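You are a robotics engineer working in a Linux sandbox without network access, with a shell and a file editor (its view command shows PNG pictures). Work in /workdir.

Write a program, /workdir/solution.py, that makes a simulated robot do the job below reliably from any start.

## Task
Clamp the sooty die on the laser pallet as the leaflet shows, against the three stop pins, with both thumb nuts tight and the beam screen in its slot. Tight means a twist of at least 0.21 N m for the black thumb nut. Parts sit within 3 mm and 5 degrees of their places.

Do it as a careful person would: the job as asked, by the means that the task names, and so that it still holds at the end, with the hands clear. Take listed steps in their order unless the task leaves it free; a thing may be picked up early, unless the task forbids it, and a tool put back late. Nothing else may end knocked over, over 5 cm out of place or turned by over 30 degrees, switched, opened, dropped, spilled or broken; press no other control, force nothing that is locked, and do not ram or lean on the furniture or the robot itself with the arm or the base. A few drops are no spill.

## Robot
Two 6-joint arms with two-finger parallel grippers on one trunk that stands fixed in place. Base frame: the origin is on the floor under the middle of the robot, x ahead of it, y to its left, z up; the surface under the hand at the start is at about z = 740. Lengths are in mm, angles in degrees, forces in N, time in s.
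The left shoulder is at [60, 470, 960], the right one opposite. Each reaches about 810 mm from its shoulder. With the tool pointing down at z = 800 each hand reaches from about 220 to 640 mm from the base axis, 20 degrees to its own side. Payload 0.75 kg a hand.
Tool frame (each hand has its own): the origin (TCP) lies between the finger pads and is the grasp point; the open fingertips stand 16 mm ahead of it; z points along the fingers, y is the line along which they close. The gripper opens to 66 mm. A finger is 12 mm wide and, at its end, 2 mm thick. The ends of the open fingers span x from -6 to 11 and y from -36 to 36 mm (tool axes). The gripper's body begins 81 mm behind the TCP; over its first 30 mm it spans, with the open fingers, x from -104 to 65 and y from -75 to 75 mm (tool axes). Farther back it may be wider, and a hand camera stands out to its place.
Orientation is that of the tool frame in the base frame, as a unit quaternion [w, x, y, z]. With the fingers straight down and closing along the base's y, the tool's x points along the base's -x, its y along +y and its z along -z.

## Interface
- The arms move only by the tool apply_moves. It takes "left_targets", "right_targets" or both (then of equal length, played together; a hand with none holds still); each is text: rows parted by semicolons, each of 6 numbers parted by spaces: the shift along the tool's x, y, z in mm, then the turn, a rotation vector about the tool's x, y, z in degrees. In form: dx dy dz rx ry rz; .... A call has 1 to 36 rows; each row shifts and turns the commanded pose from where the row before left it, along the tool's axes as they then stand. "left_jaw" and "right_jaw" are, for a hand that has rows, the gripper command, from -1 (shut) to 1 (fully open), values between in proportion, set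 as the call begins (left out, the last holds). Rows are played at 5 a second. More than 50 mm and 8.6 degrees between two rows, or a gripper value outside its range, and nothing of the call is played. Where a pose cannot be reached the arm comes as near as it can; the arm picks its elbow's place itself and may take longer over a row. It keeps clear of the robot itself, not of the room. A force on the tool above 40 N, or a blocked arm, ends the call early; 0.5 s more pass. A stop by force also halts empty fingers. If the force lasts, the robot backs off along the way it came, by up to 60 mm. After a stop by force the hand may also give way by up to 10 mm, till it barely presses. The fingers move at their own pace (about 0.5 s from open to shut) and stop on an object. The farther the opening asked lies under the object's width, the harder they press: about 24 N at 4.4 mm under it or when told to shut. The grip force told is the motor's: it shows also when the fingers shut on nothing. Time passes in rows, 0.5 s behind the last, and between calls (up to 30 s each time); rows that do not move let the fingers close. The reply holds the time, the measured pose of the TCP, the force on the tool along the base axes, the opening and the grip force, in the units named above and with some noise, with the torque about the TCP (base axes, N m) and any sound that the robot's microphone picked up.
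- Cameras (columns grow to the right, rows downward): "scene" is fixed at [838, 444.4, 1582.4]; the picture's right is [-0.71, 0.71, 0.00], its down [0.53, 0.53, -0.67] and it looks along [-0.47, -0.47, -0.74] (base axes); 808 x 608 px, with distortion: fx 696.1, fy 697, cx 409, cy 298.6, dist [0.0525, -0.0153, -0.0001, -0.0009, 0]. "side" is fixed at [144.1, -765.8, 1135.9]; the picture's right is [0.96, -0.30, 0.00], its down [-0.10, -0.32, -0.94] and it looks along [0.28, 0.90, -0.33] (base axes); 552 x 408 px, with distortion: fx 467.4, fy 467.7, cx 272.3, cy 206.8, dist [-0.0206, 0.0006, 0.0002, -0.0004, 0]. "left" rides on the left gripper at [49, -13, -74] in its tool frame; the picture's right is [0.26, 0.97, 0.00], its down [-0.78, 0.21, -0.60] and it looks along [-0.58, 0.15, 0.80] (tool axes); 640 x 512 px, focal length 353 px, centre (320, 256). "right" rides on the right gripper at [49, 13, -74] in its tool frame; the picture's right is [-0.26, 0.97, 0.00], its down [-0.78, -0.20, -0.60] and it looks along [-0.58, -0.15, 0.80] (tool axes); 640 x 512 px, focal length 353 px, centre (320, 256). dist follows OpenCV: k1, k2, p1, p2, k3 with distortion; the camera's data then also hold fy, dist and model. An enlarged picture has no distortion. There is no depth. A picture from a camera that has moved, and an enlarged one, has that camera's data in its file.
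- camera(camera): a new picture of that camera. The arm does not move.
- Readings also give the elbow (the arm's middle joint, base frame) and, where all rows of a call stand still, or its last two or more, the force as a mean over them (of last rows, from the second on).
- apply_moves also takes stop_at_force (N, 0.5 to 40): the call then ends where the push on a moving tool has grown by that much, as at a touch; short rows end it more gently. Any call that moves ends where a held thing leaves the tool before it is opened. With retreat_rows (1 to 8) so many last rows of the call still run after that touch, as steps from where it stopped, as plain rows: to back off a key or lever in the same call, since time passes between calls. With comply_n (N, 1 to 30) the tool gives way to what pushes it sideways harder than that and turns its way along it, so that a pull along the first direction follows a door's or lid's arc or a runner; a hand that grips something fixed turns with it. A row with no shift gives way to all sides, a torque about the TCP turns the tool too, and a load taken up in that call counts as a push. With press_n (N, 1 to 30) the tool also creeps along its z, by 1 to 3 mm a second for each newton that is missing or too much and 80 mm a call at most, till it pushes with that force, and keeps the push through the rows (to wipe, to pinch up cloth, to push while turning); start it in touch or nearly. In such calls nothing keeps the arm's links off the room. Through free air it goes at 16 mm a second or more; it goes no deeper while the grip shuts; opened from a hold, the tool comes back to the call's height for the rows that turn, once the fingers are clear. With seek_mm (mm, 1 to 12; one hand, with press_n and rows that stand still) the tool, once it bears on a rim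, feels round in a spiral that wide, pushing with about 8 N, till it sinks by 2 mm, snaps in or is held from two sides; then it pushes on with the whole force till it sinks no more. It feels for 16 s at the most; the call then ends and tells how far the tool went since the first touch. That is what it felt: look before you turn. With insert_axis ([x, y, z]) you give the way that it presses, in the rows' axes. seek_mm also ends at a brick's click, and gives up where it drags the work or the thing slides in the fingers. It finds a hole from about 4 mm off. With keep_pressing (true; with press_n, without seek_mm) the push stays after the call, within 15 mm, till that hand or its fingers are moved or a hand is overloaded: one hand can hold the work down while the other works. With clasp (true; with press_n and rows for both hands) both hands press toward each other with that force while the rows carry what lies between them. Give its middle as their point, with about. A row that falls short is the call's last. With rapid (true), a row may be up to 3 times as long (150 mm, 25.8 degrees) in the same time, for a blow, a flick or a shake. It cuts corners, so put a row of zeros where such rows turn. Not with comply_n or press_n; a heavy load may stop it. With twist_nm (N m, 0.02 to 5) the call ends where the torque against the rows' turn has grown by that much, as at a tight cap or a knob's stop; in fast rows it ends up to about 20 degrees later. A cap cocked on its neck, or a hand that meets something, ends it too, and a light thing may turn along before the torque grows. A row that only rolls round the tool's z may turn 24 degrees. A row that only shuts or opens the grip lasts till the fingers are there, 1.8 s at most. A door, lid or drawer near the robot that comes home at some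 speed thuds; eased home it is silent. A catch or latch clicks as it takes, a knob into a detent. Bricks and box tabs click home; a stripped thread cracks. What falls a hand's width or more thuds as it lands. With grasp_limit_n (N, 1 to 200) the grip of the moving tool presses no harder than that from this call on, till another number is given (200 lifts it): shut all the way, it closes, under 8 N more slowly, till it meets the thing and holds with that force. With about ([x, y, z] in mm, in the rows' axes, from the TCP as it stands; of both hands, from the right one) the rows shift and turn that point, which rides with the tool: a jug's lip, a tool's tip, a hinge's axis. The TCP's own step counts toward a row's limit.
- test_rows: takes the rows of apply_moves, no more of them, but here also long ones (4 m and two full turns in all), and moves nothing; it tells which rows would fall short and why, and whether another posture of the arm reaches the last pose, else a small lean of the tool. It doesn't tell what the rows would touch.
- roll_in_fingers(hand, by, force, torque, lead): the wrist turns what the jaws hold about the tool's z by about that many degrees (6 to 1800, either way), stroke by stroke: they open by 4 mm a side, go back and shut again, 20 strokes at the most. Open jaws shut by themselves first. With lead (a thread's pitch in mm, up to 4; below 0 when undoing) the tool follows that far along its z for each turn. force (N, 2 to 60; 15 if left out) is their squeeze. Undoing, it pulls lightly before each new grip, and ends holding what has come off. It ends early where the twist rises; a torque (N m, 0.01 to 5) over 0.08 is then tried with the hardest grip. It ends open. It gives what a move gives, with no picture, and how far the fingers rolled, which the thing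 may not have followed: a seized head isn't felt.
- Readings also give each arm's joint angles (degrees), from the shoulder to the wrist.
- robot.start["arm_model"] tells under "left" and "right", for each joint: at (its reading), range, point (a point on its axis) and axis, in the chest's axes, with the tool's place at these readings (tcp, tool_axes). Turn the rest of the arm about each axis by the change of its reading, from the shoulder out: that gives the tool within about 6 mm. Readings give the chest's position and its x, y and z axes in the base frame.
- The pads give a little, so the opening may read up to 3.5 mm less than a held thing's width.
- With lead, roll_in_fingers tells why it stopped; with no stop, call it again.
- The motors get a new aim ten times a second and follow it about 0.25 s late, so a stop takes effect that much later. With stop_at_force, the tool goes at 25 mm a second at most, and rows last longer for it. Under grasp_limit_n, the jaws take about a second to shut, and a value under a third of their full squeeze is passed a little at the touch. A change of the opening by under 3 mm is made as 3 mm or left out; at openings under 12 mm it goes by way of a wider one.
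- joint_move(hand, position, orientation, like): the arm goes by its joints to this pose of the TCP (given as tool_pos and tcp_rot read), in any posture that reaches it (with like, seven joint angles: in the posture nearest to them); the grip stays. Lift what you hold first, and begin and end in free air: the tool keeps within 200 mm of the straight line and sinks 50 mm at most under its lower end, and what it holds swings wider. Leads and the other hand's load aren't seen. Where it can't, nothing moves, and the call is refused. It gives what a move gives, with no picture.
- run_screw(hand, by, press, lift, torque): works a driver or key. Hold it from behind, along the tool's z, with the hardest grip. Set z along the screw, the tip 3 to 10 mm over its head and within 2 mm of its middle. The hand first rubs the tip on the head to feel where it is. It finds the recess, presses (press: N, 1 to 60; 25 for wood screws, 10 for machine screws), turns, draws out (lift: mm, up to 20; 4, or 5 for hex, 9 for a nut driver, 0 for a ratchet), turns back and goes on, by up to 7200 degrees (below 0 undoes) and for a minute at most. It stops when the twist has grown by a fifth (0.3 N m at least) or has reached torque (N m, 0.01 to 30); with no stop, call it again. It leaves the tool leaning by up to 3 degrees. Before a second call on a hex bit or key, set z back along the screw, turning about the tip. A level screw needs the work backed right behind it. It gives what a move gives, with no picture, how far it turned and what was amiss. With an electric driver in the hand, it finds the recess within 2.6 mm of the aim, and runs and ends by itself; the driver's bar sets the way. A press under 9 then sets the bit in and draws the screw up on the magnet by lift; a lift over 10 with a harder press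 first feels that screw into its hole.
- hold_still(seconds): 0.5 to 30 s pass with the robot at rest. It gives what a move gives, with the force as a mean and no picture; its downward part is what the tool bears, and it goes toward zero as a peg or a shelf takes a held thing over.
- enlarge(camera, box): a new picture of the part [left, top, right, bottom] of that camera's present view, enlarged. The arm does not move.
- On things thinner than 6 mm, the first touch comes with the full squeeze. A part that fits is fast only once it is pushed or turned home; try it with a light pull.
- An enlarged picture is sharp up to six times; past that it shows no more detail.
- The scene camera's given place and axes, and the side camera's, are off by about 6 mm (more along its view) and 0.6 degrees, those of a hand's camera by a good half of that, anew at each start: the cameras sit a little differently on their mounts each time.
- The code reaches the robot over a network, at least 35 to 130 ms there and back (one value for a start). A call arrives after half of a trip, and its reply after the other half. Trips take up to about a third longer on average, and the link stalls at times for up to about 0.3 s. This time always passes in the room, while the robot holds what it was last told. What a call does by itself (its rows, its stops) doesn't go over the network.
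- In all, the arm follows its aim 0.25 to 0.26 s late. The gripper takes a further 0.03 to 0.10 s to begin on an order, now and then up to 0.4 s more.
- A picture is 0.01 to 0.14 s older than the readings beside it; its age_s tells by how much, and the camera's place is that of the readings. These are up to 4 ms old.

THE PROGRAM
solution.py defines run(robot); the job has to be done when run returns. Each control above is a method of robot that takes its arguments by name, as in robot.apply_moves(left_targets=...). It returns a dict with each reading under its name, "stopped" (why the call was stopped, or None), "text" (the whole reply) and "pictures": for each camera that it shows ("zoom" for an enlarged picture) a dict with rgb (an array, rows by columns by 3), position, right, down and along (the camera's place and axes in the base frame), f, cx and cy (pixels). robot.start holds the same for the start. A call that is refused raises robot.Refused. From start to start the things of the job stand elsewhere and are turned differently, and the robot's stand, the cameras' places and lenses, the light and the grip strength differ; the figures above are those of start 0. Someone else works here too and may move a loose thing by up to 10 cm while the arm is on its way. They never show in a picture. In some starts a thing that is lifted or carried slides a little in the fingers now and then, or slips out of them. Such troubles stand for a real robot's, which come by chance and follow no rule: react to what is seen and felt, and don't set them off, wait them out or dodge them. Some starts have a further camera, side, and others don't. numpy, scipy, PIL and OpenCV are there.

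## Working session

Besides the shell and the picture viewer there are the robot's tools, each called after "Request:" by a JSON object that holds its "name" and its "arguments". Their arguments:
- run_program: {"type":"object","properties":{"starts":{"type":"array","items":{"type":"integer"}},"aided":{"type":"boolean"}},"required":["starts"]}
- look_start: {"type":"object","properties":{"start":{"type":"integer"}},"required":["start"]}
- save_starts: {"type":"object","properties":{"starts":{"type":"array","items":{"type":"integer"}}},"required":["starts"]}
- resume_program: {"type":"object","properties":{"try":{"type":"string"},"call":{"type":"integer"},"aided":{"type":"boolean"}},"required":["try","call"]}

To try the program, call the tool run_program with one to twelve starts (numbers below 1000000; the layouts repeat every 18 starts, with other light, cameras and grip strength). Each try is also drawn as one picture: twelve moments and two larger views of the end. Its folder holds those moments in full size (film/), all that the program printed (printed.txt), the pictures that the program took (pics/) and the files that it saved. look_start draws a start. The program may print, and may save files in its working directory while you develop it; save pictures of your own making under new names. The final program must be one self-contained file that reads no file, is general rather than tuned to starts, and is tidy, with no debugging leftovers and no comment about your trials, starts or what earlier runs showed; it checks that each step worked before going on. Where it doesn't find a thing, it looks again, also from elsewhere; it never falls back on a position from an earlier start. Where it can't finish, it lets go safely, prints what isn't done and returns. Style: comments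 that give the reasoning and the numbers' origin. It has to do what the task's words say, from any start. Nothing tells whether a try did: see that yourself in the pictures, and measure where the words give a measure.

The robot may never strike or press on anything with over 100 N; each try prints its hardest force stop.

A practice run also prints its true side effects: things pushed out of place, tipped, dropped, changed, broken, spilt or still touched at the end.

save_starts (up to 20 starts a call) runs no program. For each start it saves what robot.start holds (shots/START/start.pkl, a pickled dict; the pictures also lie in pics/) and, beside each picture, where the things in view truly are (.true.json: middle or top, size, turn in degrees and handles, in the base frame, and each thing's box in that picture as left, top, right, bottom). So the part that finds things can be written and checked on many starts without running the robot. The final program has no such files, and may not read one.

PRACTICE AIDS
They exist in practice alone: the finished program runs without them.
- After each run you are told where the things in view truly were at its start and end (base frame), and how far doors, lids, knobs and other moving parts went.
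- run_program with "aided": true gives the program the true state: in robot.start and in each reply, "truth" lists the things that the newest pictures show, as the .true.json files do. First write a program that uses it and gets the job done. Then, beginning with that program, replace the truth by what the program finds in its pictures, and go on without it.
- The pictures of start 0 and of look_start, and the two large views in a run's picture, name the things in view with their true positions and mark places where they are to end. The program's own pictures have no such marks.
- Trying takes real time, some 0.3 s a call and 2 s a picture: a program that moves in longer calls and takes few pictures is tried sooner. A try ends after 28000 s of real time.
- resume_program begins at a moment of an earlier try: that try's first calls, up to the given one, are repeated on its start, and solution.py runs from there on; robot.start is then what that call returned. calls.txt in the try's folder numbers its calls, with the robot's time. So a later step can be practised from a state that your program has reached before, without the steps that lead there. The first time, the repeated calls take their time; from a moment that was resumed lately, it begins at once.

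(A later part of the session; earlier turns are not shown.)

```bash
cd /workdir; ls; wc -l src/*.py exp/*.py; cat mk.sh; cat src/00_head.py src/01_note.py src/10_geom.py
```

```text
all_truth.txt
cal.pkl
cal2.pkl
dv.py
dv2.py
exp
ld.py
mk.sh
mont.py
pics
plot.py
runs
shots
solution.py
src
start0
t1.py
t10.py
t11.py
t12.py
t13.py
t2.py
t3.py
t4.py
t5.py
t6.py
t7.py
t8.py
t9.py
views.pkl
    7 src/00_head.py
   15 src/01_note.py
  238 src/10_geom.py
  212 src/20_view.py
   93 src/25_kit.py
  106 src/30_chain.py
  159 src/40_arm.py
   61 exp/base.py
   18 exp/e1.py
   60 exp/e2.py
   33 exp/e3.py
   66 exp/e4.py
 1068 total
#!/bin/bash
cat src/*.py $1 > solution.py
import itertools

import cv2
import numpy as np
from scipy.spatial import ConvexHull
from scipy.spatial.transform import Rotation

import time as _time
np.set_printoptions(precision=2, suppress=True, linewidth=200)
_T0 = _time.time()
def note(*a):
    print('%6.0f' % (_time.time() - _T0), *[('%.2f' % x if isinstance(x, (float, np.floating)) else x) for x in a], flush=True)
def snap(name, view, items, others=()):
    im = view.rgb[:, :, ::-1].copy()
    for sh, T in items:
        pts, n = visible_edges(view, sh, T, others)
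        if len(pts):
            px = view.project(pts); o, _ = edge_peaks(view, px, n, 3)
            for u, g in zip(px, np.abs(o).min(1) < 1):
                cv2.circle(im, tuple(np.rint(u).astype(int).tolist()), 1, (0, 255, 0) if g else (255, 0, 255), -1)
    snap.n = getattr(snap, 'n', 0) + 1
    cv2.imwrite('s%03d_%s.jpg' % (snap.n, name.replace(' ', '_')), im); note('snap', snap.n, name)
# ---------------------------------------------------------------------------
# Poses. Lengths are in mm, angles in degrees; a pose is a 4 x 4 matrix.
# ---------------------------------------------------------------------------

DEG = np.pi / 180
UP = np.array([0.0, 0.0, 1.0])


def rot_x(a):
    c, s = np.cos(a * DEG), np.sin(a * DEG)
    return np.array([[1, 0, 0], [0, c, -s], [0, s, c]])


def rot_y(a):
    c, s = np.cos(a * DEG), np.sin(a * DEG)
    return np.array([[c, 0, s], [0, 1, 0], [-s, 0, c]])


def rot_z(a):
    c, s = np.cos(a * DEG), np.sin(a * DEG)
    return np.array([[c, -s, 0], [s, c, 0], [0, 0, 1]])


def rot_vec(v):
    return cv2.Rodrigues(np.asarray(v, float) * DEG)[0]


def vec_rot(R):
    return Rotation.from_matrix(R).as_rotvec() / DEG


def pose(R=None, p=(0, 0, 0)):
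    T = np.eye(4)
    if R is not None:
        T[:3, :3] = R
    T[:3, 3] = p
    return T


def shift(x=0.0, y=0.0, z=0.0):
    return pose(None, (x, y, z))


def inv(T):
    return pose(T[:3, :3].T, -T[:3, :3].T @ T[:3, 3])


def apply(T, points):
    return np.asarray(points, float) @ T[:3, :3].T + T[:3, 3]


def step_between(A, B):
    """The shift and the rotation vector, in A's axes, that lead from A to B."""
    d = inv(A) @ B
    return np.r_[d[:3, 3], vec_rot(d[:3, :3])]


def stepped(A, step):
    return A @ pose(rot_vec(step[3:]), step[:3])


def turned_about(R, point):
    return pose(R, point - R @ point)


def norm(v):
    return np.linalg.norm(v, axis=-1)


def unit(v):
    return np.asarray(v, float) / np.maximum(norm(v), 1e-9)[..., None]


def angle_between(a, b):
    return np.arccos(np.clip(unit(a) @ unit(b), -1, 1)) / DEG


def heading(v):
    return np.arctan2(v[1], v[0]) / DEG


def wrap(a, period=360):
    return (a + period / 2) % period - period / 2


def shortest_turn(a, b):
    """The least rotation that takes the direction a to the direction b."""
    axis = np.cross(a, b)
    if norm(axis) < 1e-8:
        axis = np.cross(a, (0.6, 0.48, 0.64))
    return rot_vec(unit(axis) * angle_between(a, b))


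# ---------------------------------------------------------------------------
# Shapes: convex solids, which hide things and can be hit, and the edges that
# a camera can see on them.
# ---------------------------------------------------------------------------

class Solid:
    """A convex body, kept as the planes n.x <= d and a ball round it."""

    def __init__(self, corners):
        corners = np.asarray(corners, float)
        planes = np.unique(ConvexHull(corners).equations.round(5), axis=0)
        self.n, self.d = planes[:, :3], -planes[:, 3]
        self.corners = corners
        self.middle = (corners.min(0) + corners.max(0)) / 2
        self.radius = norm(corners - self.middle).max()

    def distance(self, points):
        """Signed distance; near corners it errs on the small, safe side."""
        return (points @ self.n.T - self.d).max(-1)

    def hides(self, points, eye, grow):
        ray = eye - points
        to_middle = self.middle - points
        along = np.clip((to_middle * ray).sum(1) / (ray * ray).sum(1), 0, 1)
        near = norm(to_middle - along[:, None] * ray) < self.radius + 2 * max(grow, 0)
        hidden = np.zeros(len(points), bool)
        if near.any():
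            room = self.d + grow - points[near] @ self.n.T
            rate = ray[near] @ self.n.T
            rate[np.abs(rate) < 1e-9] = 1e-9
            t = room / rate
            enter = np.where(rate < 0, t, 0).max(1)
            leave = np.where(rate > 0, t, 1).min(1)
            hidden[near] = np.maximum(enter, 0) < np.minimum(leave, 1)
        return hidden


def box_corners(low, high):
    return np.array(list(itertools.product(*zip(low, high))), float)


class Shape:
    def __init__(self, pitch=1.0):
        self.pitch = pitch      # spacing of the edge points
        self.solids = []
        self.walls = []         # round walls, whose outline depends on the view
        self.edges = np.zeros((0, 4, 3))   # point, tangent, normals of both faces

    def _add(self, *columns):
        self.edges = np.vstack([self.edges, np.stack(np.broadcast_arrays(*columns), 1)])

    def line(self, a, b, face_a=UP, face_b=UP):
        a, b = np.array(a, float), np.array(b, float)
        n = max(int(norm(b - a) / self.pitch), 2)
        u = np.linspace(0, 1, n + 2)[1:-1, None]
        self._add(a + u * (b - a), unit(b - a), np.array(face_a, float), np.array(face_b, float))
        return self

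    def circle(self, centre, radius, face_a=(0, 1), face_b=(0, 1)):
        """The faces' normals are given as (outward, upward)."""
        a = np.linspace(0, 2 * np.pi, max(int(7 * radius / min(self.pitch, 1)), 16), endpoint=False)
        out = np.c_[np.cos(a), np.sin(a), 0 * a]
        self._add(centre + radius * out, np.cross(UP, out),
                  face_a[0] * out + face_a[1] * UP, face_b[0] * out + face_b[1] * UP)
        return self

    def rectangle(self, low, high, z):
        c = [(low[0], low[1], z), (high[0], low[1], z), (high[0], high[1], z), (low[0], high[1], z)]
        for i in range(4):
            self.line(c[i - 1], c[i])
        return self

    def block(self, low, high):
        self.solids.append(Solid(box_corners(low, high)))
        return self

    def box(self, low, high, rounding=0.0):
        """A box and its twelve edges. A rounded edge is seen 0.3 of its radius inside."""
        ends, axes = np.array([low, high], float), np.eye(3)
        for k in range(3):
            i, j = (k + 1) % 3, (k + 2) % 3
            for u, v in itertools.product((0, 1), repeat=2):
                a, b = ends.copy()
                a[i] = b[i] = ends[u, i] - (2 * u - 1) * 0.3 * rounding
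                a[j] = b[j] = ends[v, j] - (2 * v - 1) * 0.3 * rounding
                self.line(a, b, axes[i] * (2 * u - 1), axes[j] * (2 * v - 1))
        return self.block(ends[0] + 0.3 * rounding, ends[1] - 0.3 * rounding)

    def lathe(self, profile, at=(0, 0, 0)):
        """A convex body of revolution; profile is its (radius, z) from the foot up."""
        profile, at = np.array(profile, float), np.array(at, float)
        slope = unit(np.diff(profile, axis=0))
        faces = [(0, -1)] + [(dz, -dr) for dr, dz in slope] + [(0, 1)]
        for k, (r, z) in enumerate(profile):
            self.circle(at + z * UP, r, faces[k], faces[k + 1])
        for (r0, z0), (r1, z1) in zip(profile, profile[1:]):
            if r0 == r1:
                self.walls.append((at, r0, z0, z1))
        a = np.linspace(0, 2 * np.pi, 16, endpoint=False)
        self.solids.append(Solid(np.vstack([at + np.c_[r * np.cos(a), r * np.sin(a), 0 * a + z]
                                            for r, z in profile])))
        return self

    def hides(self, points, eye, grow):
        hidden = np.zeros(len(points), bool)
        for solid in self.solids:
            hidden |= solid.hides(points, eye, grow)
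        return hidden

    def distance(self, points):
        return np.min([solid.distance(points) for solid in self.solids], axis=0)

    def outline(self, eye):
        """The edge points that are seen from eye, and their tangents, in the shape's frame."""
        sight = unit(eye - self.edges[:, 0])
        facing = np.maximum((sight * self.edges[:, 2]).sum(1), (sight * self.edges[:, 3]).sum(1))
        points, tangents = [self.edges[facing > 0.05, 0]], [self.edges[facing > 0.05, 1]]
        for at, r, z0, z1 in self.walls:
            off = (eye - at)[:2]
            if norm(off) > 1.5 * r:
                z = np.linspace(z0, z1, int((z1 - z0) / min(self.pitch, 1)) + 3)[1:-1]
                for side in (-1, 1):
                    a = np.arctan2(off[1], off[0]) + side * np.arccos(r / norm(off))
                    points.append(at + np.c_[0 * z + r * np.cos(a), 0 * z + r * np.sin(a), z])
                    tangents.append(np.tile(UP, (len(z), 1)))
        points, tangents = np.vstack(points), np.vstack(tangents)
        seen = ~self.hides(points, eye, -0.12)
        return points[seen], tangents[seen]

    def wedge(self, near, far):
        """The body between two matching outlines, with the near outline's edges and the long ones."""
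        near, far = np.array(near, float), np.array(far, float)
        solid = Solid(np.vstack([near, far]))
        self.solids.append(solid)

        def face(a, b, c):
            n = unit(np.cross(b - a, c - a))
            return n if n @ (a - solid.corners.mean(0)) > 0 else -n

        end = face(*near[:3])
        sides = [face(near[i - 1], far[i], far[i - 1]) for i in range(len(near))]
        for i in range(len(near)):
            self.line(near[i - 1], near[i], end, sides[i])
            self.line(near[i - 1], far[i - 1], sides[i - 1], sides[i])
        return self
```

```bash
cd /workdir; cat src/20_view.py src/25_kit.py
```

```text
# ---------------------------------------------------------------------------
# Pictures, and the fit of a shape's edges to them.
# ---------------------------------------------------------------------------

class View:
    """A picture without distortion, the camera's pose, and the fingers in front of it."""

    def __init__(self, picture, camera=None):
        rgb = np.asarray(picture["rgb"], np.uint8)
        self.f, self.centre = float(picture["f"]), np.array([picture["cx"], picture["cy"]], float)
        if picture.get("dist") is not None:
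            K = np.array([[self.f, 0, self.centre[0]], [0, self.f, self.centre[1]], [0, 0, 1]])
            lens = K.copy()
            lens[1, 1] = picture.get("fy", self.f)
            rgb = cv2.undistort(rgb, lens, np.asarray(picture["dist"], float), None, K)
        self.rgb = rgb
        self.size = np.array(rgb.shape[1::-1])
        self.smooth = cv2.GaussianBlur(rgb.astype(np.float32), (0, 0), 0.7)
        axes = np.array([picture["right"], picture["down"], picture["along"]], float).T
        self.stated = pose(Rotation.from_matrix(axes).as_matrix(), picture["position"])
        self.camera = self.stated if camera is None else camera
        self.fingers = []       # (shape, pose in the camera's frame)
        self._slopes = {}

    def project(self, points):
        p = apply(inv(self.camera), points)
        return p[..., :2] / np.maximum(p[..., 2:], 1e-3) * self.f + self.centre - PIXEL_MIDDLE

    def rays(self, pixels):
        p = (np.asarray(pixels, float) + PIXEL_MIDDLE - self.centre) / self.f
        return np.concatenate([p, np.ones(p.shape[:-1] + (1,))], -1) @ self.camera[:3, :3].T

    def on_level(self, pixels, z):
        rays, eye = self.rays(pixels), self.camera[:3, 3]
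        return eye + rays * ((z - eye[2]) / np.minimum(rays[..., 2:], -1e-3))

    def inside(self, pixels, margin=2):
        return ((pixels >= margin) & (pixels < self.size - 1 - margin)).all(-1)

    def sees(self, points, others=(), grow=1.0):
        """Which points are in the picture, hidden neither by the fingers nor by the others."""
        points = np.atleast_2d(points)
        seen = self.inside(self.project(points), 3)
        covers = [(s, self.camera @ T, 1.0) for s, T in self.fingers] + [(s, T, grow) for s, T in others]
        for shape, T, extra in covers:
            if seen.any():
                back = inv(T)
                seen[seen] = ~shape.hides(apply(back, points[seen]), apply(back, self.camera[:3, 3]), extra)
        return seen

    def slopes(self, blur):
        """The structure tensor (xx, xy, yy) of the colours, scaled to a step's height."""
        if blur not in self._slopes:
            soft = cv2.GaussianBlur(self.smooth, (0, 0), blur)
            gx, gy = (cv2.Sobel(soft, cv2.CV_32F, i, 1 - i) * (blur * 2.5 / 8) for i in (1, 0))
            self._slopes[blur] = np.dstack([(gx * gx).mean(2), (gx * gy).mean(2), (gy * gy).mean(2)])
        return self._slopes[blur]

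    def colours(self, pixels):
        pixels = np.asarray(pixels, np.float32)
        flat = pixels.reshape(len(pixels), -1, 2)
        found = cv2.remap(self.smooth, flat, None, cv2.INTER_LINEAR, borderMode=cv2.BORDER_REPLICATE)
        return found.reshape(pixels.shape[:-1] + (3,))


PIXEL_MIDDLE = 0.5      # cx and cy count from the picture's corner, arrays from a pixel's middle
FAINT_EDGE = 2.0        # grey levels a pixel; the cameras' grain stays under it


def visible_edges(view, shape, T, others=(), spacing=3.0):
    """Edge points of the shape at T, about spacing pixels apart, and their normals in the picture."""
    points, tangents = shape.outline(apply(inv(T), view.camera[:3, 3]))
    points, tangents = apply(T, points), tangents @ T[:3, :3].T
    pixels = view.project(points)
    along = view.project(points + 0.05 * tangents) - pixels
    stretch = norm(along) / 0.05 * min(shape.pitch, 1.5)
    keep = np.diff(np.floor(np.r_[0, np.cumsum(np.minimum(stretch / spacing, 1))])) > 0
    if keep.any():
        keep[keep] = view.sees(points[keep], others)
    return points[keep], unit(along[keep])[:, ::-1] * (1, -1)


def pixel_jacobian(view, points, pivot):
    """Pixels per mm and per degree of a small motion about the pivot pose, along its axes."""
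    p = apply(inv(view.camera), points)
    lens = np.zeros((len(p), 2, 3))
    lens[:, 0, 0] = lens[:, 1, 1] = view.f / p[:, 2]
    lens[:, :, 2] = -view.f * p[:, :2] / p[:, 2:] ** 2
    axes = pivot[:3, :3].T
    motion = np.concatenate([np.broadcast_to(axes, (len(p), 3, 3)),
                             np.cross(axes, (points - pivot[:3, 3])[:, None]) * DEG], 1)
    return lens @ view.camera[:3, :3].T @ motion.transpose(0, 2, 1)


def edge_peaks(view, pixels, normals, reach):
    """Along each normal: the offsets of the colour steps found there, and their steepness."""
    s = np.arange(-reach - 2, reach + 3, dtype=float)
    tangents = normals[:, ::-1] * (-1, 1)
    grid = (pixels[:, None, None] + s[None, :, None, None] * normals[:, None, None]
            + np.array([-1.3, 0, 1.3])[None, None, :, None] * tangents[:, None, None])
    profile = view.colours(grid).mean(2)
    steep = norm(profile[:, 2:] - profile[:, :-2]) / (2 * np.sqrt(3))
    a, b, c = steep[:, :-2], steep[:, 1:-1], steep[:, 2:]
    peak = (b > a) & (b >= c) & (b > FAINT_EDGE)
    offsets = s[2:-2] + 0.5 * (a - c) / np.minimum(a - 2 * b + c, -1e-6)
    return np.where(peak, offsets, 1e3), np.where(peak, b, 0)


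class Fit:
    """The result of a fit: the pose, the share of edge points that lie on edges, their number."""

    def __init__(self, T, share=0.0, count=0, spread=None):
        self.pose, self.share, self.count = T, share, count
        self.spread = np.eye(6) * 1e4 if spread is None else spread


def fit_edges(views, shape, T, doubt, others=(), pivot=None, reaches=(8, 4, 2), anchor=None):
    """Move the shape from T until its edges lie on the pictures' edges.

    doubt is the standard deviation of the pose anchor (T if left out), along and about the
    axes of the pose pivot (the anchor itself if left out); it holds what the pictures leave open.
    """
    anchor = T if anchor is None else anchor
    pivot = anchor if pivot is None else pivot
    prior = np.diag(np.asarray(doubt, float) ** -2.0)
    to_anchor = inv(pivot) @ anchor
    result = Fit(T)
    for reach in reaches:
        frame = T @ inv(to_anchor)
        away = step_between(pivot, frame)
        rows, offsets, weights = [], [], []
        for view in views:
            points, normals = visible_edges(view, shape, T, others)
            if len(points):
                o, steep = edge_peaks(view, view.project(points), normals, int(reach) + 1)
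                rows.append(np.einsum("ni,nij->nj", normals, pixel_jacobian(view, points, frame)))
                offsets.append(o)
                weights.append(steep / (steep + 3 * FAINT_EDGE))
        if sum(map(len, rows)) < 8:
            return Fit(T)
        J, offsets, weights = np.vstack(rows), np.vstack(offsets), np.vstack(weights)
        x = np.zeros(6)
        for width in np.geomspace(reach * 0.7, max(reach * 0.25, 0.6), 7):
            # Each point is drawn to the steps near it, softly at first and then only to the nearest.
            miss = offsets - (J @ x)[:, None]
            pull = weights * np.exp(-0.5 * np.minimum((miss / width) ** 2, 60))
            total = pull.sum(1)
            aim = (pull * miss).sum(1) / np.maximum(total, 1e-9)
            # Neighbouring points err together: about eight of them count as one.
            w = total / (total + 0.15) / (8 * max(width, 0.5) ** 2)
            information = J.T @ (J * w[:, None]) + prior
            x += np.linalg.solve(information, J.T @ (w * aim) - prior @ (away + x))
        T = stepped(frame, x) @ to_anchor
        on_edge = np.abs(offsets - (J @ x)[:, None]).min(1) < 1.0
        result = Fit(T, on_edge.mean(), int(on_edge.sum()), np.linalg.inv(information))
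    return result


def edge_score(view, pixels, normals, blur):
    """How well each set of pixels (the last two axes) lies on edges across the normals: 0 to 1."""
    ij = np.rint(pixels).astype(int)
    inside = view.inside(ij, 0)
    s = view.slopes(blur)[np.clip(ij[..., 1], 0, view.size[1] - 1), np.clip(ij[..., 0], 0, view.size[0] - 1)]
    nx, ny = normals[..., 0], normals[..., 1]
    across = s[..., 0] * nx * nx + 2 * s[..., 1] * nx * ny + s[..., 2] * ny * ny
    total = s[..., 0] + s[..., 2]
    aligned = (across / (total + 1e-6)) ** 4
    return (inside * aligned * total / (total + 12.0 ** 2)).mean(-1)


def search_edges(view, shape, T, doubt, others=(), pivot=None, tries=4):
    """Poses within the doubt of T that match the picture best, by a narrowing random search."""
    pivot = T if pivot is None else pivot
    points, normals = visible_edges(view, shape, T, others, spacing=5.0)
    if len(points) < 8:
        return [T]
    pick = np.linspace(0, len(points) - 1, min(len(points), 200)).astype(int)
    points, normals = points[pick], normals[pick]
    local = apply(inv(pivot), points)
    doubt = np.asarray(doubt, float)
    J = pixel_jacobian(view, points, pivot) * doubt
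    gram = np.einsum("nij,nik->jk", J, J) / len(J)
    gains, modes = np.linalg.eigh(gram)
    gains = np.sqrt(np.maximum(gains, 1e-9))      # pixels moved by one deviation of each mode
    rng = np.random.default_rng(0)
    seeds, blur = np.zeros((1, 6)), float(np.clip(np.ceil(gains[-1] / 7), 1, 8))
    spread, number = np.ones(6) * 1.2, 4000
    while True:
        z = seeds[np.arange(number) % len(seeds)] + rng.normal(size=(number, 6)) * spread
        z[:len(seeds)] = seeds
        x = z @ modes.T * doubt
        turns = Rotation.from_rotvec(x[:, 3:] * DEG).as_matrix()
        moved = apply(pivot, local @ turns.transpose(0, 2, 1) + x[:, None, :3])
        score = edge_score(view, view.project(moved), normals, blur) - 0.004 * (z * z).sum(1)
        best = []
        for k in np.argsort(-score)[:400]:
            if all(norm((z[k] - z[j]) * gains) > 1.5 * blur for j in best):
                best.append(k)
                if len(best) == 12:
                    break
        seeds = z[best]
        if blur == 1 and number < 4000:
            return [stepped(pivot, x[k]) @ inv(pivot) @ T for k in best[:tries]]
        spread, number = np.minimum(1.2 * blur / gains, 0.7), 1800
        blur = max(float(np.floor(blur * 0.65)), 1.0)


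def locate(views, shape, T, doubt, others=(), pivot=None, tries=3):
    """Search round T in the first view, then fit in all of them; the best fit wins."""
    fits = [fit_edges(views, shape, start, doubt, others, pivot, (5, 3, 2), T)
            for start in [T] + search_edges(views[0], shape, T, doubt, others, pivot, tries)]
    return max(fits, key=lambda fit: fit.share * fit.count ** 0.5)
# ---------------------------------------------------------------------------
# The kit. The world's origin is the middle of the pallet's top; x points away
# from the robot, y to its left. Sizes are measured in the hand cameras' pictures.
# ---------------------------------------------------------------------------

BOARD_TOP, TABLE_TOP = -20.0, -32.0
STUDS = [np.array([0.0, y, 63.4]) for y in (70, -70)]      # their tips
RINGS = [(38, 173), (38, 229), (38, 285), (-28, 191), (-28, 257)]


def fixture_shape():
    """The pallet and the board under it."""
    shape = Shape(1.5).box((-62.5, -120, BOARD_TOP), (62.5, 120, 0))
    for hole in ((32.3, 24), (32.3, -24), (0, 50.3), (0, 100), (0, -100)):
        shape.circle(np.r_[hole, 0], 5.2)
    for y in (24, -24):
        shape.rectangle((-22.45, y - 6.55), (22.45, y + 6.55), 0)
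    shape.rectangle((48.8, -60.4), (55.2, 60.4), 0)
    for stud in STUDS:
        shape.lathe([(4, 0), (4, stud[2] - 1), (3, stud[2])], stud * (1, 1, 0))
    shape.rectangle((-159, -319.5), (74.5, 319.5), BOARD_TOP - 0.5)
    shape.block((-159, -319.5, TABLE_TOP), (74.5, 319.5, BOARD_TOP - 0.5))
    for ring in RINGS:
        shape.lathe([(9.95, BOARD_TOP), (9.95, -10)], np.r_[ring, 0]).circle(np.r_[ring, -10], 5.75)
    for x in (38.4, 51.6):      # the rails that hold the beam screen
        shape.box((x, -268.4, BOARD_TOP), (x + 6, -188.4, -4.6))
    return shape


def finger_shape(side):
    """One finger in the tool's frame, with the gripper shut: a wedge and the knuckle behind it."""
    sections = [(16, -1, 8.9, -0.1, 1.9), (-14, -11.4, 19.3, 2.8, 15), (-40, -21, 33, 5, 28), (-72, -21, 28, 7, 29)]
    shape = Shape()
    for pair in zip(sections, sections[1:]):
        shape.solids.append(Solid([(x, side * y, z) for z, x0, x1, y0, y1 in pair
                                   for x in (x0, x1) for y in (y0, y1)]))
    return shape


def fingertip_outline(opening):
    """The three edges of each fingertip that the hand's camera sees against the background."""
    shape, facing = Shape(0.7), unit((1, 0, -1))
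    for side in (1, -1):
        for a, b in [((-1, -0.13, 16), (8.9, -0.13, 16)), ((-1, -0.13, 16), (-7.95, 1.8, -4)),
                     ((8.9, 1.9, 16), (12.9, 10.6, -4))]:
            shape.line(*[(x, side * (opening / 2 + y), z) for x, y, z in (a, b)], facing, facing)
    return shape


FIXTURE = fixture_shape()
FINGERS = {side: finger_shape(side) for side in (1, -1)}


class Kind:
    """A kind of part. Its frame lies in its middle, z up as it is fitted, x along its length."""

    def __init__(self, name, shape, half, turns=None):
        self.name, self.shape, self.half = name, shape, np.array(half, float)
        self.round = turns is None
        # The turns that leave it looking the same.
        self.turns = [rot_z(a) for a in range(0, 360, 10)] if self.round else turns
        self.corners = np.vstack([solid.corners for solid in shape.solids])


def turned_shape(height, *profiles):
    shape = Shape(0.5)
    for profile in profiles:
        shape.lathe(profile, (0, 0, -height / 2))
    return shape


def box_shape(half, rounding, holes=()):
    shape = Shape(0.8).box(-np.array(half), half, rounding)
    for x, radius, face in holes:
        shape.circle(np.array([x, 0, face * half[2]]), radius, (0, face), (0, face))
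    return shape


SHANK = [(3.6, 0), (5, 1.4), (5, 12)]
HALF_TURNS = [np.eye(3), rot_z(180), rot_x(180), rot_y(180)]
STUD_HOLE = -2.3        # where along a strap; the hole for the post's peg is 30 farther

PIN = Kind("stop pin", turned_shape(38, SHANK, [(8, 12), (8, 36.5), (6.5, 38)]), (8, 8, 19))
POST = Kind("heel post", turned_shape(53, SHANK, [(9, 12), (9, 45.6), (8.6, 46)], [(3, 46), (3, 51.4), (1.4, 53)]),
            (9, 9, 26.5))
NUT = Kind("thumb nut", turned_shape(15, [(8.65, 0), (8.65, 3.9)], [(13.7, 3.9), (14.3, 4.5), (14.3, 14.4), (13.7, 15)])
           .circle(7.5 * UP, 4.2).circle(-7.5 * UP, 4.2, (0, -1), (0, -1)), (14.3, 14.3, 7.5))
BAR = Kind("rest bar", box_shape((22, 6, 10.5), 0.4), (22, 6, 10.5), HALF_TURNS)
DIE = Kind("die", box_shape((42, 24, 9), 0.6, [(16, 11.45, 1), (-16, 11.45, 1)]), (42, 24, 9), HALF_TURNS[:2])
STRAP = Kind("strap clamp", box_shape((39, 12, 6), 0.4, [(STUD_HOLE + dx, r, face) for face in (1, -1)
                                                        for dx, r in ((0, 5), (30, 4.1))]),
             (39, 12, 6), HALF_TURNS[::2])
SCREEN = Kind("beam screen", box_shape((60, 3, 35), 1.1), (60, 3, 35), HALF_TURNS)
```

```bash
cd /workdir; cat src/30_chain.py src/40_arm.py
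```

```text
# ---------------------------------------------------------------------------
# An arm's joints: where the readings say the tool is, and where it truly is.
# ---------------------------------------------------------------------------

# Link lengths as robot.start["arm_model"] gives them: the upper arm is cranked.
UPPER_ARM = np.array([59.55, 0.0, 300.0])
FOREARM, HAND = 300.0, 199.7
CRANK = np.arctan2(UPPER_ARM[0], UPPER_ARM[2]) / DEG


class Chain:
    """The six moving joints of one arm, and a Kalman filter for what their readings leave out.

    The filter's state is: the joints' offsets (6), the arm's stand (6), the hand's seat (6),
    the bending of shoulder and elbow (2), and a rest that holds only near the last view (6).
    """

    DOUBT = np.r_[[2.0] * 6, [8.0] * 3, [1.0] * 3, [1.5] * 3, [0.4] * 3, 0.5, 0.5, [0.4] * 3, [0.1] * 3]
    NEAR = 30.0     # degrees of joint travel over which the rest fades

    def __init__(self, sign):
        self.sign = sign        # 1 for the right arm, -1 for the left, whose joints count mirrored
        self.shoulder = np.array([60.0, -470.0 * sign, 960.0])
        self.base = np.eye(4)   # the robot's base in the world
        self.state = np.zeros(len(self.DOUBT))
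        self.spread = np.diag(self.DOUBT ** 2)
        self.seen_at = np.zeros(6)

    def links(self, q):
        """The elbow, the wrist and the tool's pose, in the base frame."""
        waist = rot_z(self.sign * q[0])
        forearm = waist @ rot_y(q[1] + q[2])
        R = forearm @ rot_z(self.sign * q[3]) @ rot_y(q[4]) @ rot_z(self.sign * q[5])
        elbow = self.shoulder + waist @ rot_y(q[1]) @ UPPER_ARM
        wrist = elbow + FOREARM * forearm[:, 2]
        return elbow, wrist, pose(R, wrist + HAND * R[:, 2])

    def forward(self, q):
        return self.links(q)[2]

    def inverse(self, T):
        """The joints, elbow up, for one pose or a stack of them; out of reach the elbow is straight."""
        w = T[..., :3, 3] - HAND * T[..., :3, 2] - self.shoulder
        upper = norm(UPPER_ARM)
        d = np.clip(norm(w), 60, upper + FOREARM - 0.01)
        waist = np.arctan2(w[..., 1], w[..., 0])
        lean = (np.arctan2(norm(w[..., :2]), w[..., 2])
                - np.arccos((upper ** 2 + d ** 2 - FOREARM ** 2) / (2 * upper * d)))
        bend = np.arccos((d ** 2 - upper ** 2 - FOREARM ** 2) / (2 * upper * FOREARM))
        forearm = Rotation.from_euler("ZY", np.stack([waist, lean + bend], -1)).as_matrix()
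        M = np.swapaxes(forearm, -1, -2) @ T[..., :3, :3]
        q = np.stack([self.sign * waist, lean, bend, self.sign * np.arctan2(M[..., 1, 2], M[..., 0, 2]),
                      np.arccos(np.clip(M[..., 2, 2], -1, 1)),
                      self.sign * np.arctan2(M[..., 2, 1], -M[..., 2, 0])], -1)
        return q / DEG + np.array([0, -CRANK, CRANK, 0, 0, 0])

    def levers(self, q):
        """How far out from the shoulder and from the elbow the hand's weight hangs, in forearms."""
        elbow = np.sin((q[1] + q[2]) * DEG)
        return np.array([np.sin((q[1] + CRANK) * DEG) + elbow, elbow])

    def _fading(self, q):
        return np.exp(-norm(q - self.seen_at) / self.NEAR)

    def _model(self, q, state):
        q = q + state[:6]
        q[1:3] += state[18:20] * self.levers(q)
        stand = turned_about(rot_vec(state[9:12]), self.shoulder)
        return stepped(self.base @ shift(*state[6:9]) @ stand @ self.forward(q), state[12:18] + state[20:])

    def true_pose(self, q):
        """The tool's pose in the world at these readings."""
        return self._model(q, self.state * np.r_[np.ones(20), np.full(6, self._fading(q))])

    def joints_for(self, T):
        """The readings at which the tool truly is at the world pose T."""
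        q = self.inverse(inv(self.base) @ T)
        for _ in range(4):
            q = self.inverse(self.forward(q) @ inv(self.true_pose(q)) @ T)
        return q

    def _jacobian(self, q, state):
        T = self._model(q, state)
        return np.array([step_between(T, self._model(q, state + d)) * 100
                         for d in np.eye(len(state)) / 100]).T

    def move_on(self, q):
        """Carry the filter to the readings q. Gives the doubt of the tool's pose there."""
        keep = np.r_[np.ones(20), np.full(6, self._fading(q))]
        self.state = self.state * keep
        self.spread = self.spread * np.outer(keep, keep) + np.diag((1 - keep ** 2) * self.DOUBT ** 2)
        self.seen_at = q
        J = self._jacobian(q, self.state)
        return np.sqrt(np.diag(J @ self.spread @ J.T))

    def learn(self, T, spread):
        """Take in that the tool was seen at T, with that covariance, where the filter now stands."""
        # The readings are rounded to 0.1 mm and about 0.05 degrees.
        spread = spread + np.diag([0.1] * 3 + [0.05] * 3) ** 2
        state = self.state
        for _ in range(3):
            J = self._jacobian(self.seen_at, state)
            gain = self.spread @ J.T @ np.linalg.inv(J @ self.spread @ J.T + spread)
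            miss = step_between(self._model(self.seen_at, state), T)
            state = self.state + gain @ (miss + J @ (state - self.state))
        self.state, self.spread = state, self.spread - gain @ J @ self.spread
# ---------------------------------------------------------------------------
# Moving an arm whose joints are soft and stick, and looking with its camera.
# ---------------------------------------------------------------------------

CAMERA_MOUNTS = {"left": pose(rot_vec((-31.06, -24.0, 72.35)), (49, -13, -74)),
                 "right": pose(rot_vec((-25.72, -33.28, 100.83)), (49, 13, -74))}
PICTURE = np.array([640, 512])
FULL_OPENING = 66.0


class Trouble(Exception):
    """A step went wrong in a way that a fresh look and another try may mend."""


def between(A, B, share):
    return stepped(A, step_between(A, B) * share)


class Arm(Chain):
    # A joint slides once its aim leads it by this much (degrees), and gravity pulls the
    # shoulder and the elbow down by SAG for each forearm's length of lever. Both are
    # first guesses from free moves; the leads are learnt anew as the arm works.
    FRICTION = np.array([0.12, 1.0, 0.4, 0.12, 0.25, 0.2])
    SAG = np.array([0.55, 0.1])

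    def __init__(self, robot, side):
        super().__init__(1 if side == "right" else -1)
        self.robot, self.side = robot, side
        self.mount = CAMERA_MOUNTS[side]
        self.leads = np.array([-self.FRICTION, self.FRICTION])
        self._read(robot.start)
        self.aim = self.q.copy()        # the joints of the commanded pose
        self.goal = self.q.copy()       # the joints at which the arm was last meant to be

    def _read(self, reply):
        self.reply = reply
        w, x, y, z = reply[self.side + "_tcp_rot"]
        self.q = self.inverse(pose(Rotation.from_quat((x, y, z, w)).as_matrix(), reply[self.side + "_tool_pos"]))
        self.opening = reply[self.side + "_gripper_width"]
        self.force = np.array(reply.get(self.side + "_mean force", reply[self.side + "_wrist_force"]))

    @property
    def tool(self):
        return self.true_pose(self.q)

    def aim_for(self, q, way):
        """The aim that takes the joints to q when they move the given ways (-1 to 1; 0 holds them)."""
        lead = self.leads.mean(0) + way * (self.leads[1] - self.leads[0]) / 2
        lead[1:3] -= self.SAG * self.levers(q)
        aim = q + lead
        aim[2] = max(aim[2], CRANK + 6)
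        return aim

    def play(self, aims, opening=None, **options):
        """Command these joint aims, a row each (more where a row would be too long)."""
        rows = []
        for aim in aims:
            step = step_between(self.forward(self.aim), self.forward(aim))
            count = int(max(norm(step[:3]) / 44, norm(step[3:]) / 8, np.abs(aim - self.aim).max() / 12)) + 1
            poses = [self.forward(q) for q in np.linspace(self.aim, aim, count + 1)]
            rows += [step_between(a, b) for a, b in zip(poses, poses[1:])]
            self.aim = aim
        if opening is not None:
            options[self.side + "_jaw"] = float(np.clip(2 * opening / FULL_OPENING - 1, -1, 1))
        for first in range(0, len(rows), 36):
            text = ";".join(" ".join(f"{v:.4f}" for v in row) for row in rows[first:first + 36])
            self._read(self.robot.apply_moves(**{self.side + "_targets": text}, **options))
            if self.reply["stopped"]:
                self.goal = self.q.copy()
                self.aim = self.aim_for(self.q, 0)
                raise Trouble(f"the {self.side} arm was stopped: {self.reply['stopped']}")

    def follow(self, path, rest=True, learn=True, opening=None):
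        """Take the joints along path, a row for each point, each joint led the way it has to go."""
        aims, before, way = [], self.q, np.zeros(6)
        for q in path:
            # A change under 0.04 degrees is lost in the readings' rounding.
            way = np.clip((q - before) / 0.12, -1, 1) * (np.abs(q - before) > 0.04)
            aims.append(self.aim_for(q, way))
            before = q
        start, self.goal = self.q, path[-1]
        if rest:
            # Left leading, shoulder and elbow would creep on by up to 0.4 mm a second.
            aims += [aims[-1]] * 2 + [self.aim_for(self.goal, way * (1, 0, 0, 1, 1, 1))]
        self.play(aims, opening)
        if learn:
            miss = np.clip(self.goal - self.q, -0.5, 0.5)
            for j in np.flatnonzero(np.abs(way) > 0.7):
                self.leads[int(way[j] > 0), j] += 0.4 * miss[j]

    def glide(self, poses, pace=30.0, **options):
        """Go in straight lines through these world poses, by pace mm a row at most."""
        path, here = [], self.true_pose(self.goal)
        for there in poses:
            step = step_between(here, there)
            count = int(max(norm(step[:3]) / pace, norm(step[3:]) / 7)) + 1
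            for share in np.linspace(0, 1, count + 1)[1:]:
                T = between(here, there, share)
                T[:3, 3] = here[:3, 3] + share * (there[:3, 3] - here[:3, 3])
                path.append(self.joints_for(T))
            here = there
        self.follow(path, **options)

    def settle(self, T, point, across, height=1.5, turn=0.8, tries=8):
        """Bring the tool to T, till that point of its frame is within so many mm of its place."""
        for _ in range(tries):
            miss = apply(self.tool, point) - apply(T, point)
            angle = norm(step_between(T, self.tool)[3:])
            note("settle", self.side, miss, angle, self.joints_for(T) - self.q)
            if norm(miss[:2]) < across and abs(miss[2]) < height and angle < turn:
                return True
            self.follow([self.joints_for(T)])
        return False

    def grip(self, opening):
        self.play([self.aim] * 2, opening)

    def look(self, at=None, size=None):
        """A picture from the hand's camera; enlarged on a ball of that size round a world point."""
        if at is None:
            picture = self.robot.camera(camera=self.side)["pictures"][self.side]
        else:
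            p = apply(inv(self.tool @ self.mount), at)
            span = np.clip(353 * size / p[2], PICTURE[1] / 6, PICTURE[1]) * PICTURE / PICTURE[1]
            corner = np.clip(353 * p[:2] / p[2] + PICTURE / 2 - span / 2, 0, PICTURE - span)
            box = [int(v) for v in (*corner, *(corner + span))]
            picture = self.robot.enlarge(camera=self.side, box=box)["pictures"]["zoom"]
        view = View(picture)
        # The picture's own pose is given more finely than the tool's reading, and is newer.
        view.q = self.q = self.inverse(view.stated @ inv(CAMERA_MOUNTS[self.side]))
        view.camera = self.tool @ self.mount
        view.fingers = [(shape, inv(self.mount) @ shift(y=side * self.opening / 2)) for side, shape in FINGERS.items()]
        return view

    def calibrate(self, view, others=(), zoomed=None):
        """Correct the arm's model by where the picture shows pallet and board. Tells if it did."""
        doubt = self.move_on(view.q)
        T = self.true_pose(view.q)
        view.camera = T @ self.mount
        fit = fit_edges([view], FIXTURE, np.eye(4), (3, 3, 3, 1, 1, 1), others, T, (6, 3, 2))
        if doubt.max() > 2 or fit.share < 0.6:
            fit = locate([view], FIXTURE, np.eye(4), np.clip(doubt, [2] * 3 + [0.5] * 3, [10] * 3 + [3] * 3), others, T)
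        good = fit.share > 0.55 and fit.count > 60
        note("calibrate", self.side, fit.share, fit.count, step_between(T, inv(fit.pose) @ T))
        if good:
            self.learn(inv(fit.pose) @ T, fit.spread)
            view.camera = self.true_pose(view.q) @ self.mount
        return good

    def find_fingers(self):
        """The camera sits up to 10 mm off its stated place; the fingertips in its picture show where."""
        self.grip(36)
        view = self.look(apply(self.tool, (0, 0, 8)), 70)
        view.camera, view.fingers = CAMERA_MOUNTS[self.side], []
        fit = locate([view], fingertip_outline(self.opening), np.eye(4), (4, 4, 5, 0.3, 0.3, 0.3), pivot=view.camera)
        note("fingers", self.side, fit.share, fit.count, fit.pose[:3, 3])
        if fit.share > 0.8:
            self.mount = inv(fit.pose) @ view.camera
        return fit.share > 0.8
```

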